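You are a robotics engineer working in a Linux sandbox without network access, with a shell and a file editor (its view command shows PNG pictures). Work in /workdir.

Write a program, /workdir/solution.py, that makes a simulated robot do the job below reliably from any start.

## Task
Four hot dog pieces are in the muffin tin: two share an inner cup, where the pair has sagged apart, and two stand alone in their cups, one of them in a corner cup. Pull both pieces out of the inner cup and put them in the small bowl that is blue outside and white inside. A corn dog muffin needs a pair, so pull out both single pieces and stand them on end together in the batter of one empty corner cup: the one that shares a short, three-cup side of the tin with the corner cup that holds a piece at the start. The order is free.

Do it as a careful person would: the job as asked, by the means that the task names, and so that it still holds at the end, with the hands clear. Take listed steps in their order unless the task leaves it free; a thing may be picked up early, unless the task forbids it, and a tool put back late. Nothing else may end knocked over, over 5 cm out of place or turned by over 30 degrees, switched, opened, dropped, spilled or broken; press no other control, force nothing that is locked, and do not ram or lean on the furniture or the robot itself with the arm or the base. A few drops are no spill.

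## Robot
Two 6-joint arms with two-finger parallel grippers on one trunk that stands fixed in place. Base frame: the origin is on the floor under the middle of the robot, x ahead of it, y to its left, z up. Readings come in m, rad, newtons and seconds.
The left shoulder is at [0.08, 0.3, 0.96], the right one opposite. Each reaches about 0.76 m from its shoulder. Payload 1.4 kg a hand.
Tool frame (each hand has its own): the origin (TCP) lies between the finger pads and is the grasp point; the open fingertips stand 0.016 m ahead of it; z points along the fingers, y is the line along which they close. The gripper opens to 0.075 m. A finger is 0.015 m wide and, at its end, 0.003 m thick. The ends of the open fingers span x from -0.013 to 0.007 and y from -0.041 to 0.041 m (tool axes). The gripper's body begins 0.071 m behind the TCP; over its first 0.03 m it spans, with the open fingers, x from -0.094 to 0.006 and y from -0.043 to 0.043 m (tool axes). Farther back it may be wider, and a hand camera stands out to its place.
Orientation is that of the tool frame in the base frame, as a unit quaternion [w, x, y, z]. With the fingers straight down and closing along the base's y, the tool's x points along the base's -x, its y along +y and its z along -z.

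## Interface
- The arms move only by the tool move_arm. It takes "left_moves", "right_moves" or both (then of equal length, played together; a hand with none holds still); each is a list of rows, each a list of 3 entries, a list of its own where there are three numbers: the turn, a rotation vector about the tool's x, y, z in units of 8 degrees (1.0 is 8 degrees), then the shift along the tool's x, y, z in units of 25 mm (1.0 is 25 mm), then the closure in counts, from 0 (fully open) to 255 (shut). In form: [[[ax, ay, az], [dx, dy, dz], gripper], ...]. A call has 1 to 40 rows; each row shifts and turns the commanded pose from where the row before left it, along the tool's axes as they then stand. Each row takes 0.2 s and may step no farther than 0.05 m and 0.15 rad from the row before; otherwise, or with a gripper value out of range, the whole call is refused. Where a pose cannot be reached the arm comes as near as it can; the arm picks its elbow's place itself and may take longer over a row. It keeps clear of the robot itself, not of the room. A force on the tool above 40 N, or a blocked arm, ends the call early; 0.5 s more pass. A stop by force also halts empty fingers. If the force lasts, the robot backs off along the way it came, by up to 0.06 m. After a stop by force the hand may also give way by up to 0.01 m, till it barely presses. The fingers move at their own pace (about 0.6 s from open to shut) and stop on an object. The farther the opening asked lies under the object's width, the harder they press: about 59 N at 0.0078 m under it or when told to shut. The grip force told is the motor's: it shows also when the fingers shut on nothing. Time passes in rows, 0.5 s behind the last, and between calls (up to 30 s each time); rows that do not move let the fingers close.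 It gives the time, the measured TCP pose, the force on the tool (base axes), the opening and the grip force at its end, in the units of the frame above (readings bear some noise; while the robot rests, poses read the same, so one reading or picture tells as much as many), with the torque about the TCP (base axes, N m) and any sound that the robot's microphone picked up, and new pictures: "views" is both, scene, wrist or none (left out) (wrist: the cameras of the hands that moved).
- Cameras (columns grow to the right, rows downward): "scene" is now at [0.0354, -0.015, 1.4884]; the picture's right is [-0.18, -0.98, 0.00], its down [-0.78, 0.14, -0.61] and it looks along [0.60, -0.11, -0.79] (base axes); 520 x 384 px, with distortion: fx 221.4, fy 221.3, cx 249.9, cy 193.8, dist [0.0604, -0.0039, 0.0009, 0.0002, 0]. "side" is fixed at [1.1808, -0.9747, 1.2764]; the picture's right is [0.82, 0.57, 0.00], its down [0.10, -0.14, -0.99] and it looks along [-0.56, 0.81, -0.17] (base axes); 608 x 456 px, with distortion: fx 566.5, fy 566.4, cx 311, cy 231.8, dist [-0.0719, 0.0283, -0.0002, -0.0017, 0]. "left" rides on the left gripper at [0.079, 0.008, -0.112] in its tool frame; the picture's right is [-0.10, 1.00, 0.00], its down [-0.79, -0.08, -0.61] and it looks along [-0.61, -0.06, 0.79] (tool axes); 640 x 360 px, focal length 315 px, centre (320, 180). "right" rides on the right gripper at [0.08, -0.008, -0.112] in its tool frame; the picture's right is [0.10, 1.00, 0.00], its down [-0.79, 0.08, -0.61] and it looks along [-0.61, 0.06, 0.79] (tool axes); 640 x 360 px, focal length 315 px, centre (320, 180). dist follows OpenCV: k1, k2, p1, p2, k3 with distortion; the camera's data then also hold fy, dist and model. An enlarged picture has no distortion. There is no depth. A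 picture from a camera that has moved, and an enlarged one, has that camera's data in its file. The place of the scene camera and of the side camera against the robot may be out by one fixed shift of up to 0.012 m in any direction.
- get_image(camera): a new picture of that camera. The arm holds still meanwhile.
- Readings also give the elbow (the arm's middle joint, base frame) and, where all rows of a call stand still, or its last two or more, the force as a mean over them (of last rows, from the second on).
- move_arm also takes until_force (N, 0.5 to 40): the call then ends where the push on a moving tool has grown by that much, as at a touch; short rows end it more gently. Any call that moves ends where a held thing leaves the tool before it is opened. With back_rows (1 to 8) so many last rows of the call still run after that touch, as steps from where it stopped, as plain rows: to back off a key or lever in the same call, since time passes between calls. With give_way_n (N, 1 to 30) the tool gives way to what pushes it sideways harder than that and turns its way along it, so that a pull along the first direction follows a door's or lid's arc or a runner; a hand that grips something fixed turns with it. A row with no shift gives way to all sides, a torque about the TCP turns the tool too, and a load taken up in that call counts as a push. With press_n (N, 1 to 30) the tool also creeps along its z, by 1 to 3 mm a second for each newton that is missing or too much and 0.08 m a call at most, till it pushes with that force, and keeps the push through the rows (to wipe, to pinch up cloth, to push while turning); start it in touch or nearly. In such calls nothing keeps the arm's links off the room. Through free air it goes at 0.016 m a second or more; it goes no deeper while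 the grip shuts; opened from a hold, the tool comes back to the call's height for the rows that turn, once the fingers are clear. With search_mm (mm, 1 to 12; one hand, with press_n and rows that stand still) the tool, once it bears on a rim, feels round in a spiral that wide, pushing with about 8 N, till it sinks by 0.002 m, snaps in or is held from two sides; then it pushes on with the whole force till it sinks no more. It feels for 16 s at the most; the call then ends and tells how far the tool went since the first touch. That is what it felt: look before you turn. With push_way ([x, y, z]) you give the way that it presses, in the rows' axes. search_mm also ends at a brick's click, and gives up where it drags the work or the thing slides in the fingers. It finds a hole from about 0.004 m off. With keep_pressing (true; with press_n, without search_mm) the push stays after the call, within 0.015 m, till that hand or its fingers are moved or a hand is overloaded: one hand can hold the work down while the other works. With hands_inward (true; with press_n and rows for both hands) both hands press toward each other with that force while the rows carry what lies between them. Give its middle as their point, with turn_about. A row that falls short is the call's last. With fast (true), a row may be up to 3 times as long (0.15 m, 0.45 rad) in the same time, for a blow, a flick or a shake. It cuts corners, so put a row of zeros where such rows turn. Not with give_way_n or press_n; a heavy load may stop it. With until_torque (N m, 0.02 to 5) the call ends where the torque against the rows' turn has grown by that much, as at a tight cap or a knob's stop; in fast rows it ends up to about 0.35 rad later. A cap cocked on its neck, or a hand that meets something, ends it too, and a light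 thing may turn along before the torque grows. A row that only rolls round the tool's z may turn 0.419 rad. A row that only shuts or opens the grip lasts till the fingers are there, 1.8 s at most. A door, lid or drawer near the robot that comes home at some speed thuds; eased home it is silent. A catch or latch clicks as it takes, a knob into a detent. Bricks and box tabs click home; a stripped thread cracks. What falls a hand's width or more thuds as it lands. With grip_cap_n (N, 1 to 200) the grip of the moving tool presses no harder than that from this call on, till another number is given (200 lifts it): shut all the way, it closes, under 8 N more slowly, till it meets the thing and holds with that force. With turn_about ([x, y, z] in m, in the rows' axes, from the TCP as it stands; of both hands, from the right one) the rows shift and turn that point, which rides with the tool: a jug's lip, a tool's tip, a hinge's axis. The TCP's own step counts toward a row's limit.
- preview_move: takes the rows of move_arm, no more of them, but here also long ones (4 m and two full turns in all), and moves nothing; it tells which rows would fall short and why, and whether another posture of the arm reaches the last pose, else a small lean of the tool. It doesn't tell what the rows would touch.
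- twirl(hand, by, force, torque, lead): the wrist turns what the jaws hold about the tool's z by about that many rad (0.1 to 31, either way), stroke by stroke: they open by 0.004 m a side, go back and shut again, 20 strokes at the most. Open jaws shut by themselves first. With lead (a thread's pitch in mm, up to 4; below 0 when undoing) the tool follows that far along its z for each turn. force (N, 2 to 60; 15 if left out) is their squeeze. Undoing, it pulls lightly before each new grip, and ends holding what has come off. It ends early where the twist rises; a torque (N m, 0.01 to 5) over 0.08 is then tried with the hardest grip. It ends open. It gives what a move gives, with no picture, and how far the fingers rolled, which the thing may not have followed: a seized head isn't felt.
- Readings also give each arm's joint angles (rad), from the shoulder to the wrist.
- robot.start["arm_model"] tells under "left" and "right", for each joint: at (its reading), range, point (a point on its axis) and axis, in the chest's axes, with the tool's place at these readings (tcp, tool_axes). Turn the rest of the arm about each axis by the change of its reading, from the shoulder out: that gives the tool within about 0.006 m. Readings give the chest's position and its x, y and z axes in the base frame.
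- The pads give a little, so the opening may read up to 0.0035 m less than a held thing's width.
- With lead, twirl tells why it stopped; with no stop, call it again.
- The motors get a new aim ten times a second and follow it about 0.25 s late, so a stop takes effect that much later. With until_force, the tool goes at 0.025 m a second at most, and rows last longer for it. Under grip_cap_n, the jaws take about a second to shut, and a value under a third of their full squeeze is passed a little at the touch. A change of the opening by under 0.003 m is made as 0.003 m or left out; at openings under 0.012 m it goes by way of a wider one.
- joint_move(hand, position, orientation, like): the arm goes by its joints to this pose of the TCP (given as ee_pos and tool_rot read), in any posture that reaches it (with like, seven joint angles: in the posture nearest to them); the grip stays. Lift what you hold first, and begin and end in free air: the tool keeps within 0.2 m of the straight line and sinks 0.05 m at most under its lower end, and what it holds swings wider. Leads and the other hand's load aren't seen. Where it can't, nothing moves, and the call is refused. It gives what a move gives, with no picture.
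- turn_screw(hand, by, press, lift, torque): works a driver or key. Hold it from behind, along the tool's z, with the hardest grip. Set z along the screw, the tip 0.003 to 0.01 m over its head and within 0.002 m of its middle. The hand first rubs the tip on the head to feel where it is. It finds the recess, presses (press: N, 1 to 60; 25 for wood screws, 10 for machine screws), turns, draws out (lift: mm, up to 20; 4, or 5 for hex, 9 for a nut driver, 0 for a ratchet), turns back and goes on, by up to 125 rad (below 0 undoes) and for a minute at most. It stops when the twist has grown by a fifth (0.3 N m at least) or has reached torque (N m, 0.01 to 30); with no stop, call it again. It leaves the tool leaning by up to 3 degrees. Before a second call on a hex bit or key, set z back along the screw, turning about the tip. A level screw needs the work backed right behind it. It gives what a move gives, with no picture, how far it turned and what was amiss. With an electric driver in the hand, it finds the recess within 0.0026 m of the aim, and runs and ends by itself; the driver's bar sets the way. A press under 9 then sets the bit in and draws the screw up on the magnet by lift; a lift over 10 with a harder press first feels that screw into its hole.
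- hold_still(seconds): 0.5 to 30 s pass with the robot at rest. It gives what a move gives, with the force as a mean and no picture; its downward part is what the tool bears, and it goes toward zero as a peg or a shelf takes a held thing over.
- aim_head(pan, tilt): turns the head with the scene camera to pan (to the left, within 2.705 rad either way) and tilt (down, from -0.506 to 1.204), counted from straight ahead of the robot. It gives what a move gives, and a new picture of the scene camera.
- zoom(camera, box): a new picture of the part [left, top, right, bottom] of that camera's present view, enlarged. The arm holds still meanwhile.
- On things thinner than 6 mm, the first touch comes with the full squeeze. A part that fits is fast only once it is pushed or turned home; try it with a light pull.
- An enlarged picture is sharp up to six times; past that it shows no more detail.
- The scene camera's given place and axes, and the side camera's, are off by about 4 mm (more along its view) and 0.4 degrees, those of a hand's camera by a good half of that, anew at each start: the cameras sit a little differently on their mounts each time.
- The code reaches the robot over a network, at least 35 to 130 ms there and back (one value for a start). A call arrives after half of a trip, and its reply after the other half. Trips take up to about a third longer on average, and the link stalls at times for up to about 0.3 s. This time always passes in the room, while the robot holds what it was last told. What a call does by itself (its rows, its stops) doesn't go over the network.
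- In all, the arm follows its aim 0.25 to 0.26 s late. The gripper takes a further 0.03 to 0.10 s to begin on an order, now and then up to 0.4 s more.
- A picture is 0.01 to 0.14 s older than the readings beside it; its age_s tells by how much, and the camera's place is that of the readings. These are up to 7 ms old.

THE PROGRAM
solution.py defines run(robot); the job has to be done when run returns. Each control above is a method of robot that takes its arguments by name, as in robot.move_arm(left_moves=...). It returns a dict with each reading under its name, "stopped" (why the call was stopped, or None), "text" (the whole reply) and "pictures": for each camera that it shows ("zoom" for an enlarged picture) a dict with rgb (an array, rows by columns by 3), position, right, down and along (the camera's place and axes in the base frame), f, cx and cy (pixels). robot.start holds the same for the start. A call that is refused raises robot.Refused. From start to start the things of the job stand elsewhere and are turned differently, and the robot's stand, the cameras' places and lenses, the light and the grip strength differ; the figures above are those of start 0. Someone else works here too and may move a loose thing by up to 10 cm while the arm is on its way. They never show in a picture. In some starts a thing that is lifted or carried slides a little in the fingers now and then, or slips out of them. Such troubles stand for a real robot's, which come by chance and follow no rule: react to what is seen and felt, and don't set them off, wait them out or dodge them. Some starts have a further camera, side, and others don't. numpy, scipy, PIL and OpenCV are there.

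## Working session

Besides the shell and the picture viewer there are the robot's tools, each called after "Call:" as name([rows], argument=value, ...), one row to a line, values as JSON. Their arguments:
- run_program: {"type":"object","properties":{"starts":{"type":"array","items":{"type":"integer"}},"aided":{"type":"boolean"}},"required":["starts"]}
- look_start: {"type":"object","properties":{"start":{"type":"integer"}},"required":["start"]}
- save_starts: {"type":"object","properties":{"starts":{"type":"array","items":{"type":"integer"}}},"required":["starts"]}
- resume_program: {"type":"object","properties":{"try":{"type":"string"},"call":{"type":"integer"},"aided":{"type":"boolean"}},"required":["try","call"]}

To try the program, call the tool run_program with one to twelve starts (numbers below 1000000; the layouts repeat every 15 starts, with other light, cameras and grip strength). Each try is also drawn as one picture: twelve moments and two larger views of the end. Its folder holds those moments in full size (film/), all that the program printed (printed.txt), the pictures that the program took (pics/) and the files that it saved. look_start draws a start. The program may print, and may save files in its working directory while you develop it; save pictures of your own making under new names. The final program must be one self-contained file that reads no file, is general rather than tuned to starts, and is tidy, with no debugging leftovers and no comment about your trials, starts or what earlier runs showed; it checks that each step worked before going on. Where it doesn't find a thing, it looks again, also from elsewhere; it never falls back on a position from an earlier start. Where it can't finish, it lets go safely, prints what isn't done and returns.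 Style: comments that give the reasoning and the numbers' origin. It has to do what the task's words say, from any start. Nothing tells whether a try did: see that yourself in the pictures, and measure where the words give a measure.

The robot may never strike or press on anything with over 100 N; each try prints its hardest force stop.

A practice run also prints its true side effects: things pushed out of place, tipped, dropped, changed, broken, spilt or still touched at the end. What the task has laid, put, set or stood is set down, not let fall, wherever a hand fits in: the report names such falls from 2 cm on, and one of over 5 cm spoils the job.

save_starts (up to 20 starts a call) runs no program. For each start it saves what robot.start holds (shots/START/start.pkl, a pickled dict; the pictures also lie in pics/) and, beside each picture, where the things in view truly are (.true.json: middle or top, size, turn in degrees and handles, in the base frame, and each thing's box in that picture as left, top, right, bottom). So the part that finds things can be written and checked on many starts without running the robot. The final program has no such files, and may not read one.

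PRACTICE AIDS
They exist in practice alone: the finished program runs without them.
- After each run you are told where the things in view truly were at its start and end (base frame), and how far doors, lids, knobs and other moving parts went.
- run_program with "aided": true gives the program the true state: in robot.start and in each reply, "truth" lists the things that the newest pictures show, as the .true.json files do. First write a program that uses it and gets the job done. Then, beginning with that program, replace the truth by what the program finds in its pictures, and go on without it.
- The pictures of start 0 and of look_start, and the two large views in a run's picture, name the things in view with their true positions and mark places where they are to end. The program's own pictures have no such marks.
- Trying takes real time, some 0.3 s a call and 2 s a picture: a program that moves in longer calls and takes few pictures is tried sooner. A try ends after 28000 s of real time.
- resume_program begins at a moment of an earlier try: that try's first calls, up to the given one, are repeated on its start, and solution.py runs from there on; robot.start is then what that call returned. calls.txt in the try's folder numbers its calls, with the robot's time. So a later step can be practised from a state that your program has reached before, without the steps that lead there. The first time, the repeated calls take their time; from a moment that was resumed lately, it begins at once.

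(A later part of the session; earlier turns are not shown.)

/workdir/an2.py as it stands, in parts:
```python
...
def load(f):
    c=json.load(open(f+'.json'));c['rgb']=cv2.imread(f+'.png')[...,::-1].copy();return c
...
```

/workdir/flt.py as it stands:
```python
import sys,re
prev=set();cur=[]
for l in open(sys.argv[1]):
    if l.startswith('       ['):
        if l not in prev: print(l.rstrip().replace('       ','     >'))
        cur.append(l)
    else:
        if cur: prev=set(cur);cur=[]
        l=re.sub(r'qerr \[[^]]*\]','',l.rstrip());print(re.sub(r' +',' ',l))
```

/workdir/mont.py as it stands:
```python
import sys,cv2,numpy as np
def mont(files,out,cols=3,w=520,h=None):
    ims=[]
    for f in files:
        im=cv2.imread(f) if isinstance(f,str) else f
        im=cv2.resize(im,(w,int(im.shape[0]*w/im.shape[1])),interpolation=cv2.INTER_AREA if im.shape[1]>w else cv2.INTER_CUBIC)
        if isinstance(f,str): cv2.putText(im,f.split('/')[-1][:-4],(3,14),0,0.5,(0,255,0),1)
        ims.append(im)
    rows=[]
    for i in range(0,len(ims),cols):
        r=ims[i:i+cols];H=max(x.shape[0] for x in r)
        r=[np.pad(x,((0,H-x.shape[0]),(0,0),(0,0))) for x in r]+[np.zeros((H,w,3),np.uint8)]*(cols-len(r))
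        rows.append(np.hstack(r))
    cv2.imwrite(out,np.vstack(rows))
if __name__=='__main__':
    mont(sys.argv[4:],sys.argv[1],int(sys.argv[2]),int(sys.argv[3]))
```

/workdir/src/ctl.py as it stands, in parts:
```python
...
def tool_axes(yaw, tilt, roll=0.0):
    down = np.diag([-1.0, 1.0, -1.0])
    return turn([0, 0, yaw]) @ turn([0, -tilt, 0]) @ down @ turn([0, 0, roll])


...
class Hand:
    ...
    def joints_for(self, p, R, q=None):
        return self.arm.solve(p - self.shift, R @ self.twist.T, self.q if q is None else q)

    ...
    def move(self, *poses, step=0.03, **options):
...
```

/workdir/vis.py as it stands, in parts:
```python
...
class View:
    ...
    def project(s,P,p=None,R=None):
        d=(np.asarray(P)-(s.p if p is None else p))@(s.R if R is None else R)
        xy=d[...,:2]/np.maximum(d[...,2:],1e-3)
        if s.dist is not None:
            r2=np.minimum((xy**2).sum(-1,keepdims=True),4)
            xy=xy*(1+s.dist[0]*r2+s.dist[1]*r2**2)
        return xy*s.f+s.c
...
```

Call:
run_program(starts=[3], aided=true)

```text
start 3: the program ran to its end; ended at 121 s after 96 calls; force stops 0; side effects: dog is still touched; picture: runs/006_start3/film.png
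truly, at the start (base frame, m): hot dog piece middle [0.588, 0.059, 0.943], turned 8.0 degrees; cereal bowl middle [0.464, -0.208, 0.944], turned -2.0 degrees; hot dog piece middle [0.578, 0.023, 0.942], turned 174.0 degrees; hot dog piece middle [0.507, 0.149, 0.941], turned 0.0 degrees; near row first muffin cup top [0.498, -0.037, 0.912], turned 0.0 degrees; hot dog piece middle [0.591, 0.151, 0.945], turned -14.0 degrees; muffin tin middle [0.624, 0.05, 0.925], turned 0.0 degrees
truly, at the end (base frame, m): hot dog piece middle [0.587, 0.054, 0.942], turned 7.0 degrees; cereal bowl middle [0.464, -0.208, 0.944], turned -2.0 degrees; hot dog piece middle [0.578, 0.023, 0.942], turned 174.0 degrees; hot dog piece middle [0.507, 0.149, 0.941], turned 0.0 degrees; near row first muffin cup top [0.498, -0.037, 0.912], turned 0.0 degrees; hot dog piece middle [0.59, 0.149, 0.995], turned -14.0 degrees; muffin tin middle [0.624, 0.051, 0.925], turned 0.0 degrees; side plate middle [0.725, 0.5, 0.92], turned -180.0 degrees; fork middle [0.97, 0.375, 0.921], turned -172.0 degrees
 jaws 0.007 -> 0.0063 5.3 [ 0.8 -0.2  0.3] 99.5
  left jaws 0.007 -> 0.0063 5.5 [0.3 0.1 0.7] 100.4
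  left jaws 0.03 -> 0.0304 0.0 [-1.1  0.5 -1. ] 101.4
pos+cap
  left jaws 0.007 -> 0.0066 0.5 [0.3 0.  0.2] 103.5
  left jaws 0.007 -> 0.0066 0.5 [ 1.2 -1.4  1.2] 104.5
  left jaws 0.03 -> 0.0297 0.1 [1.2 0.3 0.1] 105.4
pos+cap
  left jaws 0.006 -> 0.0053 36.6 [ 3.7 -0.8  1.8] 107.9
  left jaws 0.006 -> 0.0056 24.4 [-3.   1.  -0.9] 108.8
  left jaws 0.03 -> 0.0297 0.0 [-1.5  0.4 -0.7] 109.8
  left jaws 0 -> 0.0063 7.3 [-6.3  1.3  0.1] 113.1
  left move [0.5811 0.1556 1.0167] err [ 0.9  0.5 -2.5] [0.1 0.3 0. ] qerr [ 0  9 -8  5  0  0] F [-1.   0.3  0.2] w 0.0063
       [0.588, 0.059, 0.943] 0.058 yaw 8.0 tilt 6 [0.913, 0.973]
       [0.578, 0.023, 0.942] 0.049 yaw 174.0 tilt 44 [0.92, 0.963]
       [0.507, 0.149, 0.941] 0.055 yaw 0.0 tilt 5 [0.913, 0.968]
       [0.592, 0.152, 0.994] 0.063 yaw -14.0 tilt 11 [0.961, 1.027]
  left move [0.5814 0.0566 1.0167] err [ 0.1 -1.   2.7] [-0.4 -0.2  0. ] qerr [ 1 -2 -2 -1 -4  4] F [ 6.5 -2.6  3.3] w 0.0063
       [0.587, 0.054, 0.942] 0.058 yaw 7.0 tilt 23 [0.912, 0.972]
       [0.578, 0.023, 0.942] 0.049 yaw 174.0 tilt 44 [0.92, 0.963]
       [0.507, 0.149, 0.941] 0.055 yaw 0.0 tilt 5 [0.913, 0.968]
       [0.591, 0.051, 0.997] 0.063 yaw -24.0 tilt 11 [0.964, 1.03]
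  left move [0.5811 0.1556 1.0167] err [-0.1  2.1 -4.9] [0.5 0.4 0.3] qerr [ 0  4  9 -4  9 -2] F [ 6.5 -1.7  1. ] w 0.0063
       [0.587, 0.054, 0.942] 0.058 yaw 7.0 tilt 23 [0.912, 0.972]
       [0.578, 0.023, 0.942] 0.049 yaw 174.0 tilt 44 [0.92, 0.963]
       [0.507, 0.149, 0.941] 0.055 yaw 0.0 tilt 5 [0.913, 0.968]
       [0.591, 0.152, 0.99] 0.063 yaw -14.0 tilt 10 [0.957, 1.023]
  left move [0.5814 0.0566 1.0167] err [ 2.3 -1.4  3. ] [-0.1 -0.3  0.2] qerr [  1  45 -97  46   5   4] F [-7.4  4.2 -1.8] w 0.0063
       [0.587, 0.054, 0.942] 0.058 yaw 7.0 tilt 23 [0.912, 0.972]
       [0.578, 0.023, 0.942] 0.049 yaw 174.0 tilt 44 [0.92, 0.963]
       [0.507, 0.149, 0.941] 0.055 yaw 0.0 tilt 5 [0.913, 0.968]
       [0.594, 0.051, 0.998] 0.063 yaw -23.0 tilt 11 [0.965, 1.03]
  left move [0.5811 0.1556 1.0167] err [-1.2 -0.5  0.5] [-0.  -0.  -0.1] qerr [ 1 -5  6 -2  0  0] F [12.2 -3.1  4.5] w 0.0063
       [0.587, 0.054, 0.942] 0.058 yaw 7.0 tilt 23 [0.912, 0.972]
       [0.578, 0.023, 0.942] 0.049 yaw 174.0 tilt 44 [0.92, 0.963]
       [0.507, 0.149, 0.941] 0.055 yaw 0.0 tilt 5 [0.913, 0.968]
       [0.59, 0.149, 0.995] 0.063 yaw -14.0 tilt 10 [0.962, 1.028]
```

```bash
cd /workdir; R=runs/$(ls runs | tail -1); python3 flt.py $R/printed.txt | sed 's/left jaws//; s/\[[^]]*\] \([0-9.]*\)$/t\1/' | awk '/^ (0|0\.[0-9]*) ->/{printf "%s |",$0;next}/^(cap|pos)/{printf "\n%s:",$0;next}{print}' | tail -n +8
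```

```text
 left move [0.5811 0.1556 0.9667] err [ 0.3 -1.4 1.7] [-0.2 -0.2 0. ] F [-6. 0.5 -2.1] w 0.0399
 left move [0.5811 0.1556 0.9667] err [ 0.7 -1.4 0.2] [-0.2 -0.2 -0.3] F [-1.6 -0.2 1. ] w 0.0399
 left move [0.5811 0.1556 0.9667] err [-1.2 0.5 -1. ] [ 0.2 0.4 -0. ] F [-8.2 2.1 -3.6] w 0.0399
calib [-5.3 6.6 -5.6] [ 1.2 2. -1.8] 197 377
     >[0.588, 0.059, 0.943] 0.058 yaw 8.0 tilt 6 [0.913, 0.973]
     >[0.578, 0.023, 0.942] 0.049 yaw 174.0 tilt 45 [0.92, 0.963]
     >[0.507, 0.149, 0.941] 0.055 yaw 0.0 tilt 5 [0.913, 0.968]
     >[0.591, 0.151, 0.945] 0.063 yaw -14.0 tilt 10 [0.913, 0.978]
  0.04 -> 0.0399 0.0 t12.4

cap 5:  0 -> 0.0088 3.8 t15.2
  0 -> 0.0088 4.6 t16.1
  0.035 -> 0.0347 0.1 t17.1

cap 5:  0 -> 0.0077 28.3 t19.8
  0 -> 0.0077 28.1 t20.8
  0.06 -> 0.0595 0.1 t21.9

cap 5:  0 -> 0.0066 51.8 t26.1
  0 -> 0.007 6.9 t27.5
  0.02 -> 0.0199 0.1 t28.5

cap 5:  0 -> 0.0059 58.7 t30.0
  0 -> 0.0063 9.4 t31.0
  0.02 -> 0.0203 0.0 t31.9

cap 5:  0 -> 0.0053 58.4 t33.5
  0 -> 0.0063 6.9 t34.4
  0.015 -> 0.015 0.1 t35.7

cap 6:  0 -> 0.0059 9.3 t37.6
  0 -> 0.0059 9.1 t38.5
  0.015 -> 0.015 0.1 t39.5

cap 6:  0 -> 0.0059 11.0 t41.3
  0 -> 0.0059 10.3 t42.3
  0.025 -> 0.0248 0.0 t43.2

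cap 7:  0 -> 0.0059 10.4 t45.0
  0 -> 0.0059 10.5 t46.0
  0.035 -> 0.035 0.0 t46.9

cap 7:  0 -> 0.0059 11.6 t49.5
  0 -> 0.0059 11.5 t50.4
  0.035 -> 0.035 0.1 t51.4

cap 10:  0 -> 0.0059 12.1 t53.9
  0 -> 0.0059 12.5 t54.9
  0.02 -> 0.0199 0.1 t55.8

cap 10:  0 -> 0.0059 12.7 t57.9
  0 -> 0.0059 12.9 t58.9
  0.04 -> 0.0399 0.1 t60.0

cap 10:  0 -> 0.0059 13.1 t62.8
  0 -> 0.0059 12.7 t63.7
  0.035 -> 0.035 0.0 t64.7

cap 5:  0 -> 0.0066 3.3 t67.2
  0 -> 0.0066 3.7 t68.2
  0.035 -> 0.0353 0.1 t69.1

cap 5:  0 -> 0.0063 6.9 t71.7
  0 -> 0.0063 6.9 t72.6
  0.03 -> 0.0301 0.1 t73.6

pos:  0.009 -> 0.0084 0.0 t74.6
  0.009 -> 0.0084 0.1 t75.5
  0.03 -> 0.0304 0.0 t76.5

pos:  0.0085 -> 0.0088 0.2 t77.4
  0.0085 -> 0.0088 0.1 t78.4
  0.03 -> 0.0297 0.1 t79.3

pos:  0.008 -> 0.0077 0.1 t80.3
  0.008 -> 0.0077 0.1 t81.2
  0.03 -> 0.0297 0.0 t82.2

pos:  0.008 -> 0.0073 0.0 t83.2
  0.008 -> 0.0073 0.1 t84.1
  0.03 -> 0.0304 0.0 t85.0

pos:  0.0075 -> 0.0066 0.3 t86.0
  0.0075 -> 0.0066 0.6 t87.0
  0.03 -> 0.0297 0.0 t87.9

pos:  0.007 -> 0.0077 0.1 t88.8
  0.007 -> 0.0077 0.1 t89.8
  0.03 -> 0.0297 0.0 t90.8

pos:  0.006 -> 0.0063 5.7 t91.7
  0.006 -> 0.0063 5.8 t92.7
  0.03 -> 0.0304 0.1 t93.6

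pos+cap:  0.008 -> 0.0066 1.2 t95.6
  0.008 -> 0.0066 1.4 t96.5
  0.03 -> 0.0297 0.0 t97.5

pos+cap:  0.007 -> 0.0063 5.3 t99.5
  0.007 -> 0.0063 5.5 t100.4
  0.03 -> 0.0304 0.0 t101.4

pos+cap:  0.007 -> 0.0066 0.5 t103.5
  0.007 -> 0.0066 0.5 t104.5
  0.03 -> 0.0297 0.1 t105.4

pos+cap:  0.006 -> 0.0053 36.6 t107.9
  0.006 -> 0.0056 24.4 t108.8
  0.03 -> 0.0297 0.0 t109.8
  0 -> 0.0063 7.3 t113.1
 left move [0.5811 0.1556 1.0167] err [ 0.9 0.5 -2.5] [0.1 0.3 0. ] F [-1. 0.3 0.2] w 0.0063
     >[0.578, 0.023, 0.942] 0.049 yaw 174.0 tilt 44 [0.92, 0.963]
     >[0.592, 0.152, 0.994] 0.063 yaw -14.0 tilt 11 [0.961, 1.027]
 left move [0.5814 0.0566 1.0167] err [ 0.1 -1. 2.7] [-0.4 -0.2 0. ] F [ 6.5 -2.6 3.3] w 0.0063
     >[0.587, 0.054, 0.942] 0.058 yaw 7.0 tilt 23 [0.912, 0.972]
     >[0.591, 0.051, 0.997] 0.063 yaw -24.0 tilt 11 [0.964, 1.03]
 left move [0.5811 0.1556 1.0167] err [-0.1 2.1 -4.9] [0.5 0.4 0.3] F [ 6.5 -1.7 1. ] w 0.0063
     >[0.591, 0.152, 0.99] 0.063 yaw -14.0 tilt 10 [0.957, 1.023]
 left move [0.5814 0.0566 1.0167] err [ 2.3 -1.4 3. ] [-0.1 -0.3 0.2] F [-7.4 4.2 -1.8] w 0.0063
     >[0.594, 0.051, 0.998] 0.063 yaw -23.0 tilt 11 [0.965, 1.03]
 left move [0.5811 0.1556 1.0167] err [-1.2 -0.5 0.5] [-0. -0. -0.1] F [12.2 -3.1 4.5] w 0.0063
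     >[0.59, 0.149, 0.995] 0.063 yaw -14.0 tilt 10 [0.962, 1.028]
```

```bash
cd /workdir
cat > t3.py <<'E'
import pickle
def run(robot):
    T=robot.start['truth'];c=[o for o in T if o['name']=='muffin tin'][0]['centre'];tin=np.array([c[0],c[1],.941,0]);d=np.radians
    b=np.array([o for o in T if o['name']=='cereal bowl'][0]['centre'])
    D={'start':robot.start};Hs={}
    for h,s in (('left',1),('right',-1)):
        H=Hs[h]=Hand(robot,h)
        yaw=s*d(25)
        H.move((np.array([H.p[0]-.02,H.p[1],max(H.p[2],.99)]),H.R),(np.array([.06+.28*np.cos(yaw),s*.3+.28*np.sin(yaw),1.06]),tool_axes(yaw,d(30))),views='wrist')
        D['park_'+h]=H.reply
    r=D['wide']=robot.aim_head(pan=0,tilt=.8);v=View(r['pictures']['scene'])
    def zoom(P):
        u=v.project(P);a=u.min(0);e=u.max(0)
        return robot.zoom(camera='scene',box=[int(a[0]),int(a[1]),int(e[0]+1),int(e[1]+1)])
    D['tin']=zoom(np.array([[tin[0]+x,tin[1]+y,z] for x in(-.19,.19) for y in (-.16,.16) for z in (.93,.98)]))
    D['bowl']=zoom(np.array([[b[0]+x,b[1]+y,z] for x in(-.1,.1) for y in (-.1,.1) for z in (.91,.98)]))
    for h,s in (('left',1),('right',-1)):
        H=Hs[h];home=H.p,H.R
        yaw=np.arctan2(tin[1]-s*.3,tin[0]-.04-.06);f=np.array([np.cos(yaw),np.sin(yaw),0])
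        p=np.array([tin[0]-.04,tin[1],1.06])-f*.17
        for t in range(30,60,2):
            if H.joints_for(p,tool_axes(yaw,d(t)))[1]<.001:break
        H.move((p,tool_axes(yaw,d(t))),views='wrist');D['look_'+h]=H.reply
        yaw=np.arctan2(b[1]-s*.3,b[0]-.06);f=np.array([np.cos(yaw),np.sin(yaw),0])
        p=np.array([b[0],b[1],1.06])-f*.13
        for t in range(35,70,2):
            if H.joints_for(p,tool_axes(yaw,d(t)))[1]<.001:break
        H.move((p,tool_axes(yaw,d(t))),views='wrist');D['bowl_'+h]=H.reply
        H.move(home)
    pickle.dump(D,open('data.pkl','wb'))
E
(cat src/ctl.py vis.py t3.py | grep -v "print(' ', self.side") > solution.py
```

```text
(no output)
```

Call:
run_program(starts=[0,1,2,4,5,6,7,8,9,10,11,12], aided=true)

```text
start 0: the program ran to its end; ended at 25 s after 11 calls; force stops 0; side effects: none; picture: runs/007_start0/film.png
truly, at the start (base frame, m): hot dog piece middle [0.699, 0.159, 0.943], turned 8.0 degrees; cereal bowl middle [0.604, -0.172, 0.944], turned -117.0 degrees; hot dog piece middle [0.689, 0.123, 0.942], turned 174.0 degrees; hot dog piece middle [0.618, 0.249, 0.941], turned 0.0 degrees; near row first muffin cup top [0.609, 0.063, 0.912], turned 0.0 degrees; hot dog piece middle [0.702, 0.251, 0.945], turned -14.0 degrees; muffin tin middle [0.735, 0.15, 0.925], turned 0.0 degrees
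truly, at the end (base frame, m): hot dog piece middle [0.699, 0.159, 0.943], turned 8.0 degrees; cereal bowl middle [0.604, -0.172, 0.944], turned -117.0 degrees; hot dog piece middle [0.689, 0.123, 0.942], turned 174.0 degrees; hot dog piece middle [0.618, 0.249, 0.941], turned 0.0 degrees; near row first muffin cup top [0.609, 0.063, 0.912], turned 0.0 degrees; hot dog piece middle [0.702, 0.251, 0.945], turned -14.0 degrees

start 1: the program ran to its end; ended at 23 s after 11 calls; force stops 0; side effects: none; picture: runs/007_start1/film.png
truly, at the start (base frame, m): hot dog piece middle [0.562, 0.159, 0.943], turned 8.0 degrees; cereal bowl middle [0.518, -0.202, 0.944], turned -136.0 degrees; hot dog piece middle [0.552, 0.123, 0.942], turned 174.0 degrees; hot dog piece middle [0.481, 0.249, 0.941], turned 0.0 degrees; near row first muffin cup top [0.472, 0.063, 0.912], turned 0.0 degrees; hot dog piece middle [0.565, 0.251, 0.945], turned -14.0 degrees; muffin tin middle [0.598, 0.15, 0.925], turned 0.0 degrees
truly, at the end (base frame, m): hot dog piece middle [0.562, 0.159, 0.943], turned 8.0 degrees; cereal bowl middle [0.518, -0.202, 0.944], turned -136.0 degrees; hot dog piece middle [0.552, 0.123, 0.942], turned 174.0 degrees; hot dog piece middle [0.481, 0.249, 0.941], turned 0.0 degrees; near row first muffin cup top [0.472, 0.063, 0.912], turned 0.0 degrees; hot dog piece middle [0.565, 0.251, 0.945], turned -14.0 degrees; muffin tin middle [0.598, 0.15, 0.925], turned 0.0 degrees

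start 2: the program ran to its end; ended at 25 s after 11 calls; force stops 0; side effects: none; picture: runs/007_start2/film.png
truly, at the start (base frame, m): hot dog piece middle [0.684, 0.142, 0.943], turned 8.0 degrees; cereal bowl middle [0.624, -0.147, 0.944], turned -143.0 degrees; hot dog piece middle [0.674, 0.106, 0.942], turned 174.0 degrees; hot dog piece middle [0.603, 0.232, 0.941], turned 0.0 degrees; near row first muffin cup top [0.594, 0.046, 0.912], turned 0.0 degrees; hot dog piece middle [0.687, 0.234, 0.945], turned -14.0 degrees; muffin tin middle [0.72, 0.133, 0.925], turned 0.0 degrees
truly, at the end (base frame, m): hot dog piece middle [0.684, 0.142, 0.943], turned 8.0 degrees; cereal bowl middle [0.624, -0.147, 0.944], turned -143.0 degrees; hot dog piece middle [0.674, 0.106, 0.942], turned 174.0 degrees; hot dog piece middle [0.603, 0.232, 0.941], turned 0.0 degrees; near row first muffin cup top [0.594, 0.046, 0.912], turned 0.0 degrees; hot dog piece middle [0.687, 0.234, 0.945], turned -14.0 degrees

start 4: the program ran to its end; ended at 24 s after 11 calls; force stops 0; side effects: none; picture: runs/007_start4/film.png
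truly, at the start (base frame, m): hot dog piece middle [0.583, 0.059, 0.943], turned 8.0 degrees; cereal bowl middle [0.556, -0.256, 0.944], turned 30.0 degrees; hot dog piece middle [0.573, 0.023, 0.942], turned 174.0 degrees; hot dog piece middle [0.502, 0.149, 0.941], turned 0.0 degrees; near row first muffin cup top [0.493, -0.037, 0.912], turned 0.0 degrees; hot dog piece middle [0.586, 0.151, 0.945], turned -14.0 degrees; muffin tin middle [0.619, 0.05, 0.925], turned 0.0 degrees
truly, at the end (base frame, m): hot dog piece middle [0.583, 0.059, 0.943], turned 8.0 degrees; cereal bowl middle [0.556, -0.256, 0.944], turned 30.0 degrees; hot dog piece middle [0.573, 0.023, 0.942], turned 174.0 degrees; hot dog piece middle [0.502, 0.149, 0.941], turned 0.0 degrees; near row first muffin cup top [0.493, -0.037, 0.912], turned 0.0 degrees; hot dog piece middle [0.586, 0.151, 0.945], turned -14.0 degrees

start 5: the program ran to its end; ended at 26 s after 11 calls; force stops 0; side effects: none; picture: runs/007_start5/film.png
truly, at the start (base frame, m): hot dog piece middle [0.634, 0.102, 0.943], turned 8.0 degrees; cereal bowl middle [0.594, -0.211, 0.944], turned -52.0 degrees; hot dog piece middle [0.624, 0.066, 0.942], turned 174.0 degrees; hot dog piece middle [0.553, 0.192, 0.941], turned 0.0 degrees; near row first muffin cup top [0.544, 0.006, 0.912], turned 0.0 degrees; hot dog piece middle [0.637, 0.194, 0.945], turned -14.0 degrees; muffin tin middle [0.67, 0.093, 0.925], turned 0.0 degrees
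truly, at the end (base frame, m): hot dog piece middle [0.634, 0.102, 0.943], turned 8.0 degrees; cereal bowl middle [0.594, -0.211, 0.944], turned -52.0 degrees; hot dog piece middle [0.624, 0.066, 0.942], turned 174.0 degrees; hot dog piece middle [0.553, 0.192, 0.941], turned 0.0 degrees; near row first muffin cup top [0.544, 0.006, 0.912], turned 0.0 degrees; hot dog piece middle [0.637, 0.194, 0.945], turned -14.0 degrees

start 6: the program ran to its end; ended at 27 s after 11 calls; force stops 0; side effects: none; picture: runs/007_start6/film.png
truly, at the start (base frame, m): hot dog piece middle [0.589, 0.109, 0.943], turned 8.0 degrees; cereal bowl middle [0.655, -0.218, 0.944], turned 15.0 degrees; hot dog piece middle [0.579, 0.073, 0.942], turned 174.0 degrees; hot dog piece middle [0.508, 0.199, 0.941], turned 0.0 degrees; near row first muffin cup top [0.499, 0.013, 0.912], turned 0.0 degrees; hot dog piece middle [0.592, 0.201, 0.945], turned -14.0 degrees; muffin tin middle [0.625, 0.1, 0.925], turned 0.0 degrees
truly, at the end (base frame, m): hot dog piece middle [0.589, 0.109, 0.943], turned 8.0 degrees; cereal bowl middle [0.655, -0.218, 0.944], turned 15.0 degrees; hot dog piece middle [0.579, 0.073, 0.942], turned 174.0 degrees; hot dog piece middle [0.508, 0.199, 0.941], turned 0.0 degrees; near row first muffin cup top [0.499, 0.013, 0.912], turned 0.0 degrees; hot dog piece middle [0.592, 0.201, 0.945], turned -14.0 degrees

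start 7: the program ran to its end; ended at 27 s after 11 calls; force stops 0; side effects: none; picture: runs/007_start7/film.png
truly, at the start (base frame, m): hot dog piece middle [0.684, 0.198, 0.943], turned 8.0 degrees; cereal bowl middle [0.676, -0.149, 0.944], turned -35.0 degrees; hot dog piece middle [0.674, 0.162, 0.942], turned 174.0 degrees; hot dog piece middle [0.603, 0.288, 0.941], turned 0.0 degrees; near row first muffin cup top [0.594, 0.102, 0.912], turned 0.0 degrees; hot dog piece middle [0.687, 0.29, 0.945], turned -14.0 degrees; muffin tin middle [0.72, 0.189, 0.925], turned 0.0 degrees
truly, at the end (base frame, m): hot dog piece middle [0.684, 0.198, 0.943], turned 8.0 degrees; cereal bowl middle [0.676, -0.149, 0.944], turned -35.0 degrees; hot dog piece middle [0.674, 0.162, 0.942], turned 174.0 degrees; hot dog piece middle [0.603, 0.288, 0.941], turned 0.0 degrees; near row first muffin cup top [0.594, 0.102, 0.912], turned 0.0 degrees; hot dog piece middle [0.687, 0.29, 0.945], turned -14.0 degrees

start 8: the program ran to its end; ended at 24 s after 11 calls; force stops 0; side effects: none; picture: runs/007_start8/film.png
truly, at the start (base frame, m): hot dog piece middle [0.634, 0.09, 0.943], turned 8.0 degrees; cereal bowl middle [0.591, -0.232, 0.944], turned 3.0 degrees; hot dog piece middle [0.624, 0.054, 0.942], turned 174.0 degrees; hot dog piece middle [0.553, 0.18, 0.941], turned 0.0 degrees; near row first muffin cup top [0.544, -0.006, 0.912], turned 0.0 degrees; hot dog piece middle [0.637, 0.182, 0.945], turned -14.0 degrees; muffin tin middle [0.67, 0.081, 0.925], turned 0.0 degrees
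truly, at the end (base frame, m): hot dog piece middle [0.634, 0.09, 0.943], turned 8.0 degrees; cereal bowl middle [0.591, -0.232, 0.944], turned 3.0 degrees; hot dog piece middle [0.624, 0.054, 0.942], turned 174.0 degrees; hot dog piece middle [0.553, 0.18, 0.941], turned 0.0 degrees; near row first muffin cup top [0.544, -0.006, 0.912], turned 0.0 degrees; hot dog piece middle [0.637, 0.182, 0.945], turned -14.0 degrees

start 9: the program ran to its end; ended at 24 s after 11 calls; force stops 0; side effects: none; picture: runs/007_start9/film.png
truly, at the start (base frame, m): hot dog piece middle [0.634, 0.052, 0.943], turned 8.0 degrees; cereal bowl middle [0.568, -0.251, 0.944], turned -22.0 degrees; hot dog piece middle [0.624, 0.016, 0.942], turned 174.0 degrees; hot dog piece middle [0.553, 0.142, 0.941], turned 0.0 degrees; near row first muffin cup top [0.544, -0.044, 0.912], turned 0.0 degrees; hot dog piece middle [0.637, 0.144, 0.945], turned -14.0 degrees; muffin tin middle [0.67, 0.043, 0.925], turned 0.0 degrees
truly, at the end (base frame, m): hot dog piece middle [0.634, 0.052, 0.943], turned 8.0 degrees; cereal bowl middle [0.568, -0.251, 0.944], turned -22.0 degrees; hot dog piece middle [0.624, 0.016, 0.942], turned 174.0 degrees; hot dog piece middle [0.553, 0.142, 0.941], turned 0.0 degrees; near row first muffin cup top [0.544, -0.044, 0.912], turned 0.0 degrees; hot dog piece middle [0.637, 0.144, 0.945], turned -14.0 degrees

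start 10: the program ran to its end; ended at 25 s after 11 calls; force stops 0; side effects: none; picture: runs/007_start10/film.png
truly, at the start (base frame, m): hot dog piece middle [0.634, -0.047, 0.943], turned 8.0 degrees; cereal bowl middle [0.536, -0.358, 0.944], turned -176.0 degrees; hot dog piece middle [0.624, -0.083, 0.942], turned 174.0 degrees; hot dog piece middle [0.553, 0.043, 0.941], turned 0.0 degrees; near row first muffin cup top [0.544, -0.143, 0.912], turned 0.0 degrees; hot dog piece middle [0.637, 0.045, 0.945], turned -14.0 degrees; muffin tin middle [0.67, -0.056, 0.925], turned 0.0 degrees
truly, at the end (base frame, m): hot dog piece middle [0.634, -0.047, 0.943], turned 8.0 degrees; cereal bowl middle [0.536, -0.358, 0.944], turned -176.0 degrees; hot dog piece middle [0.624, -0.083, 0.942], turned 174.0 degrees; hot dog piece middle [0.553, 0.043, 0.941], turned 0.0 degrees; near row first muffin cup top [0.544, -0.143, 0.912], turned 0.0 degrees; hot dog piece middle [0.637, 0.045, 0.945], turned -14.0 degrees

start 11: the program ran to its end; ended at 26 s after 11 calls; force stops 0; side effects: none; picture: runs/007_start11/film.png
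truly, at the start (base frame, m): hot dog piece middle [0.634, 0.157, 0.943], turned 8.0 degrees; cereal bowl middle [0.599, -0.207, 0.944], turned -166.0 degrees; hot dog piece middle [0.624, 0.121, 0.942], turned 174.0 degrees; hot dog piece middle [0.553, 0.247, 0.941], turned 0.0 degrees; near row first muffin cup top [0.544, 0.061, 0.912], turned 0.0 degrees; hot dog piece middle [0.637, 0.249, 0.945], turned -14.0 degrees; muffin tin middle [0.67, 0.148, 0.925], turned 0.0 degrees
truly, at the end (base frame, m): hot dog piece middle [0.634, 0.157, 0.943], turned 8.0 degrees; cereal bowl middle [0.6, -0.27, 0.944], turned -166.0 degrees; hot dog piece middle [0.624, 0.121, 0.942], turned 174.0 degrees; hot dog piece middle [0.553, 0.247, 0.941], turned 0.0 degrees; near row first muffin cup top [0.544, 0.061, 0.912], turned 0.0 degrees; hot dog piece middle [0.637, 0.249, 0.945], turned -14.0 degrees

start 12: the program ran to its end; ended at 21 s after 11 calls; force stops 0; side effects: none; picture: runs/007_start12/film.png
truly, at the start (base frame, m): hot dog piece middle [0.634, -0.088, 0.943], turned 8.0 degrees; cereal bowl middle [0.627, -0.399, 0.944], turned 121.0 degrees; hot dog piece middle [0.624, -0.124, 0.942], turned 174.0 degrees; hot dog piece middle [0.553, 0.002, 0.941], turned 0.0 degrees; near row first muffin cup top [0.544, -0.184, 0.912], turned 0.0 degrees; hot dog piece middle [0.637, 0.004, 0.945], turned -14.0 degrees; muffin tin middle [0.67, -0.097, 0.925], turned 0.0 degrees
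truly, at the end (base frame, m): hot dog piece middle [0.634, -0.088, 0.943], turned 8.0 degrees; cereal bowl middle [0.627, -0.399, 0.944], turned 121.0 degrees; hot dog piece middle [0.624, -0.124, 0.942], turned 174.0 degrees; hot dog piece middle [0.553, 0.002, 0.941], turned 0.0 degrees; near row first muffin cup top [0.544, -0.184, 0.912], turned 0.0 degrees; hot dog piece middle [0.637, 0.004, 0.945], turned -14.0 degrees; muffin tin middle [0.67, -0.097, 0.925], turned 0.0 degrees; mixing bowl middle [0.942, -0.427, 0.966], turned 180.0 degrees
STOP None [('left hand out of reach, approached as far as the arm can', 'row 1 (row 1: joint 3 at its end (1 is at the shoulder); short by 0.035 m and 0.07 rad)')]
STOP None [('right hand out of reach, approached as far as the arm can', 'row 7 (row 7: the arm would meet the other arm; short by 0.006 m and 0.017 rad)')]
```

```bash
cd /workdir
cat > dat.py <<'E'
import pickle,glob,numpy as np
def data(pat='runs/007_start*'):
    for f in sorted(glob.glob(pat+'/data.pkl'),key=lambda s:int(s.split('start')[1].split('/')[0])):
        yield int(f.split('start')[1].split('/')[0]),pickle.load(open(f,'rb'))
def pic(D,k):
    p=D[k]['pictures'];return p[list(p)[0]] if p else None
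def things(D,n): return [o for o in D['start']['truth'] if o['name']==n]
E
python3 -c "
from dat import *
from mont import mont
ims=[]
for s,D in data():
    if s in (1,5,8,10,11):
        for k in ('park_left','look_left','look_right','bowl_right','bowl'):
            im=pic(D,k)['rgb'][...,::-1]
            ims.append(im if k=='bowl' else im)
mont(ims,'my/a.png',5,340)
"
```

```text
(no output)
```

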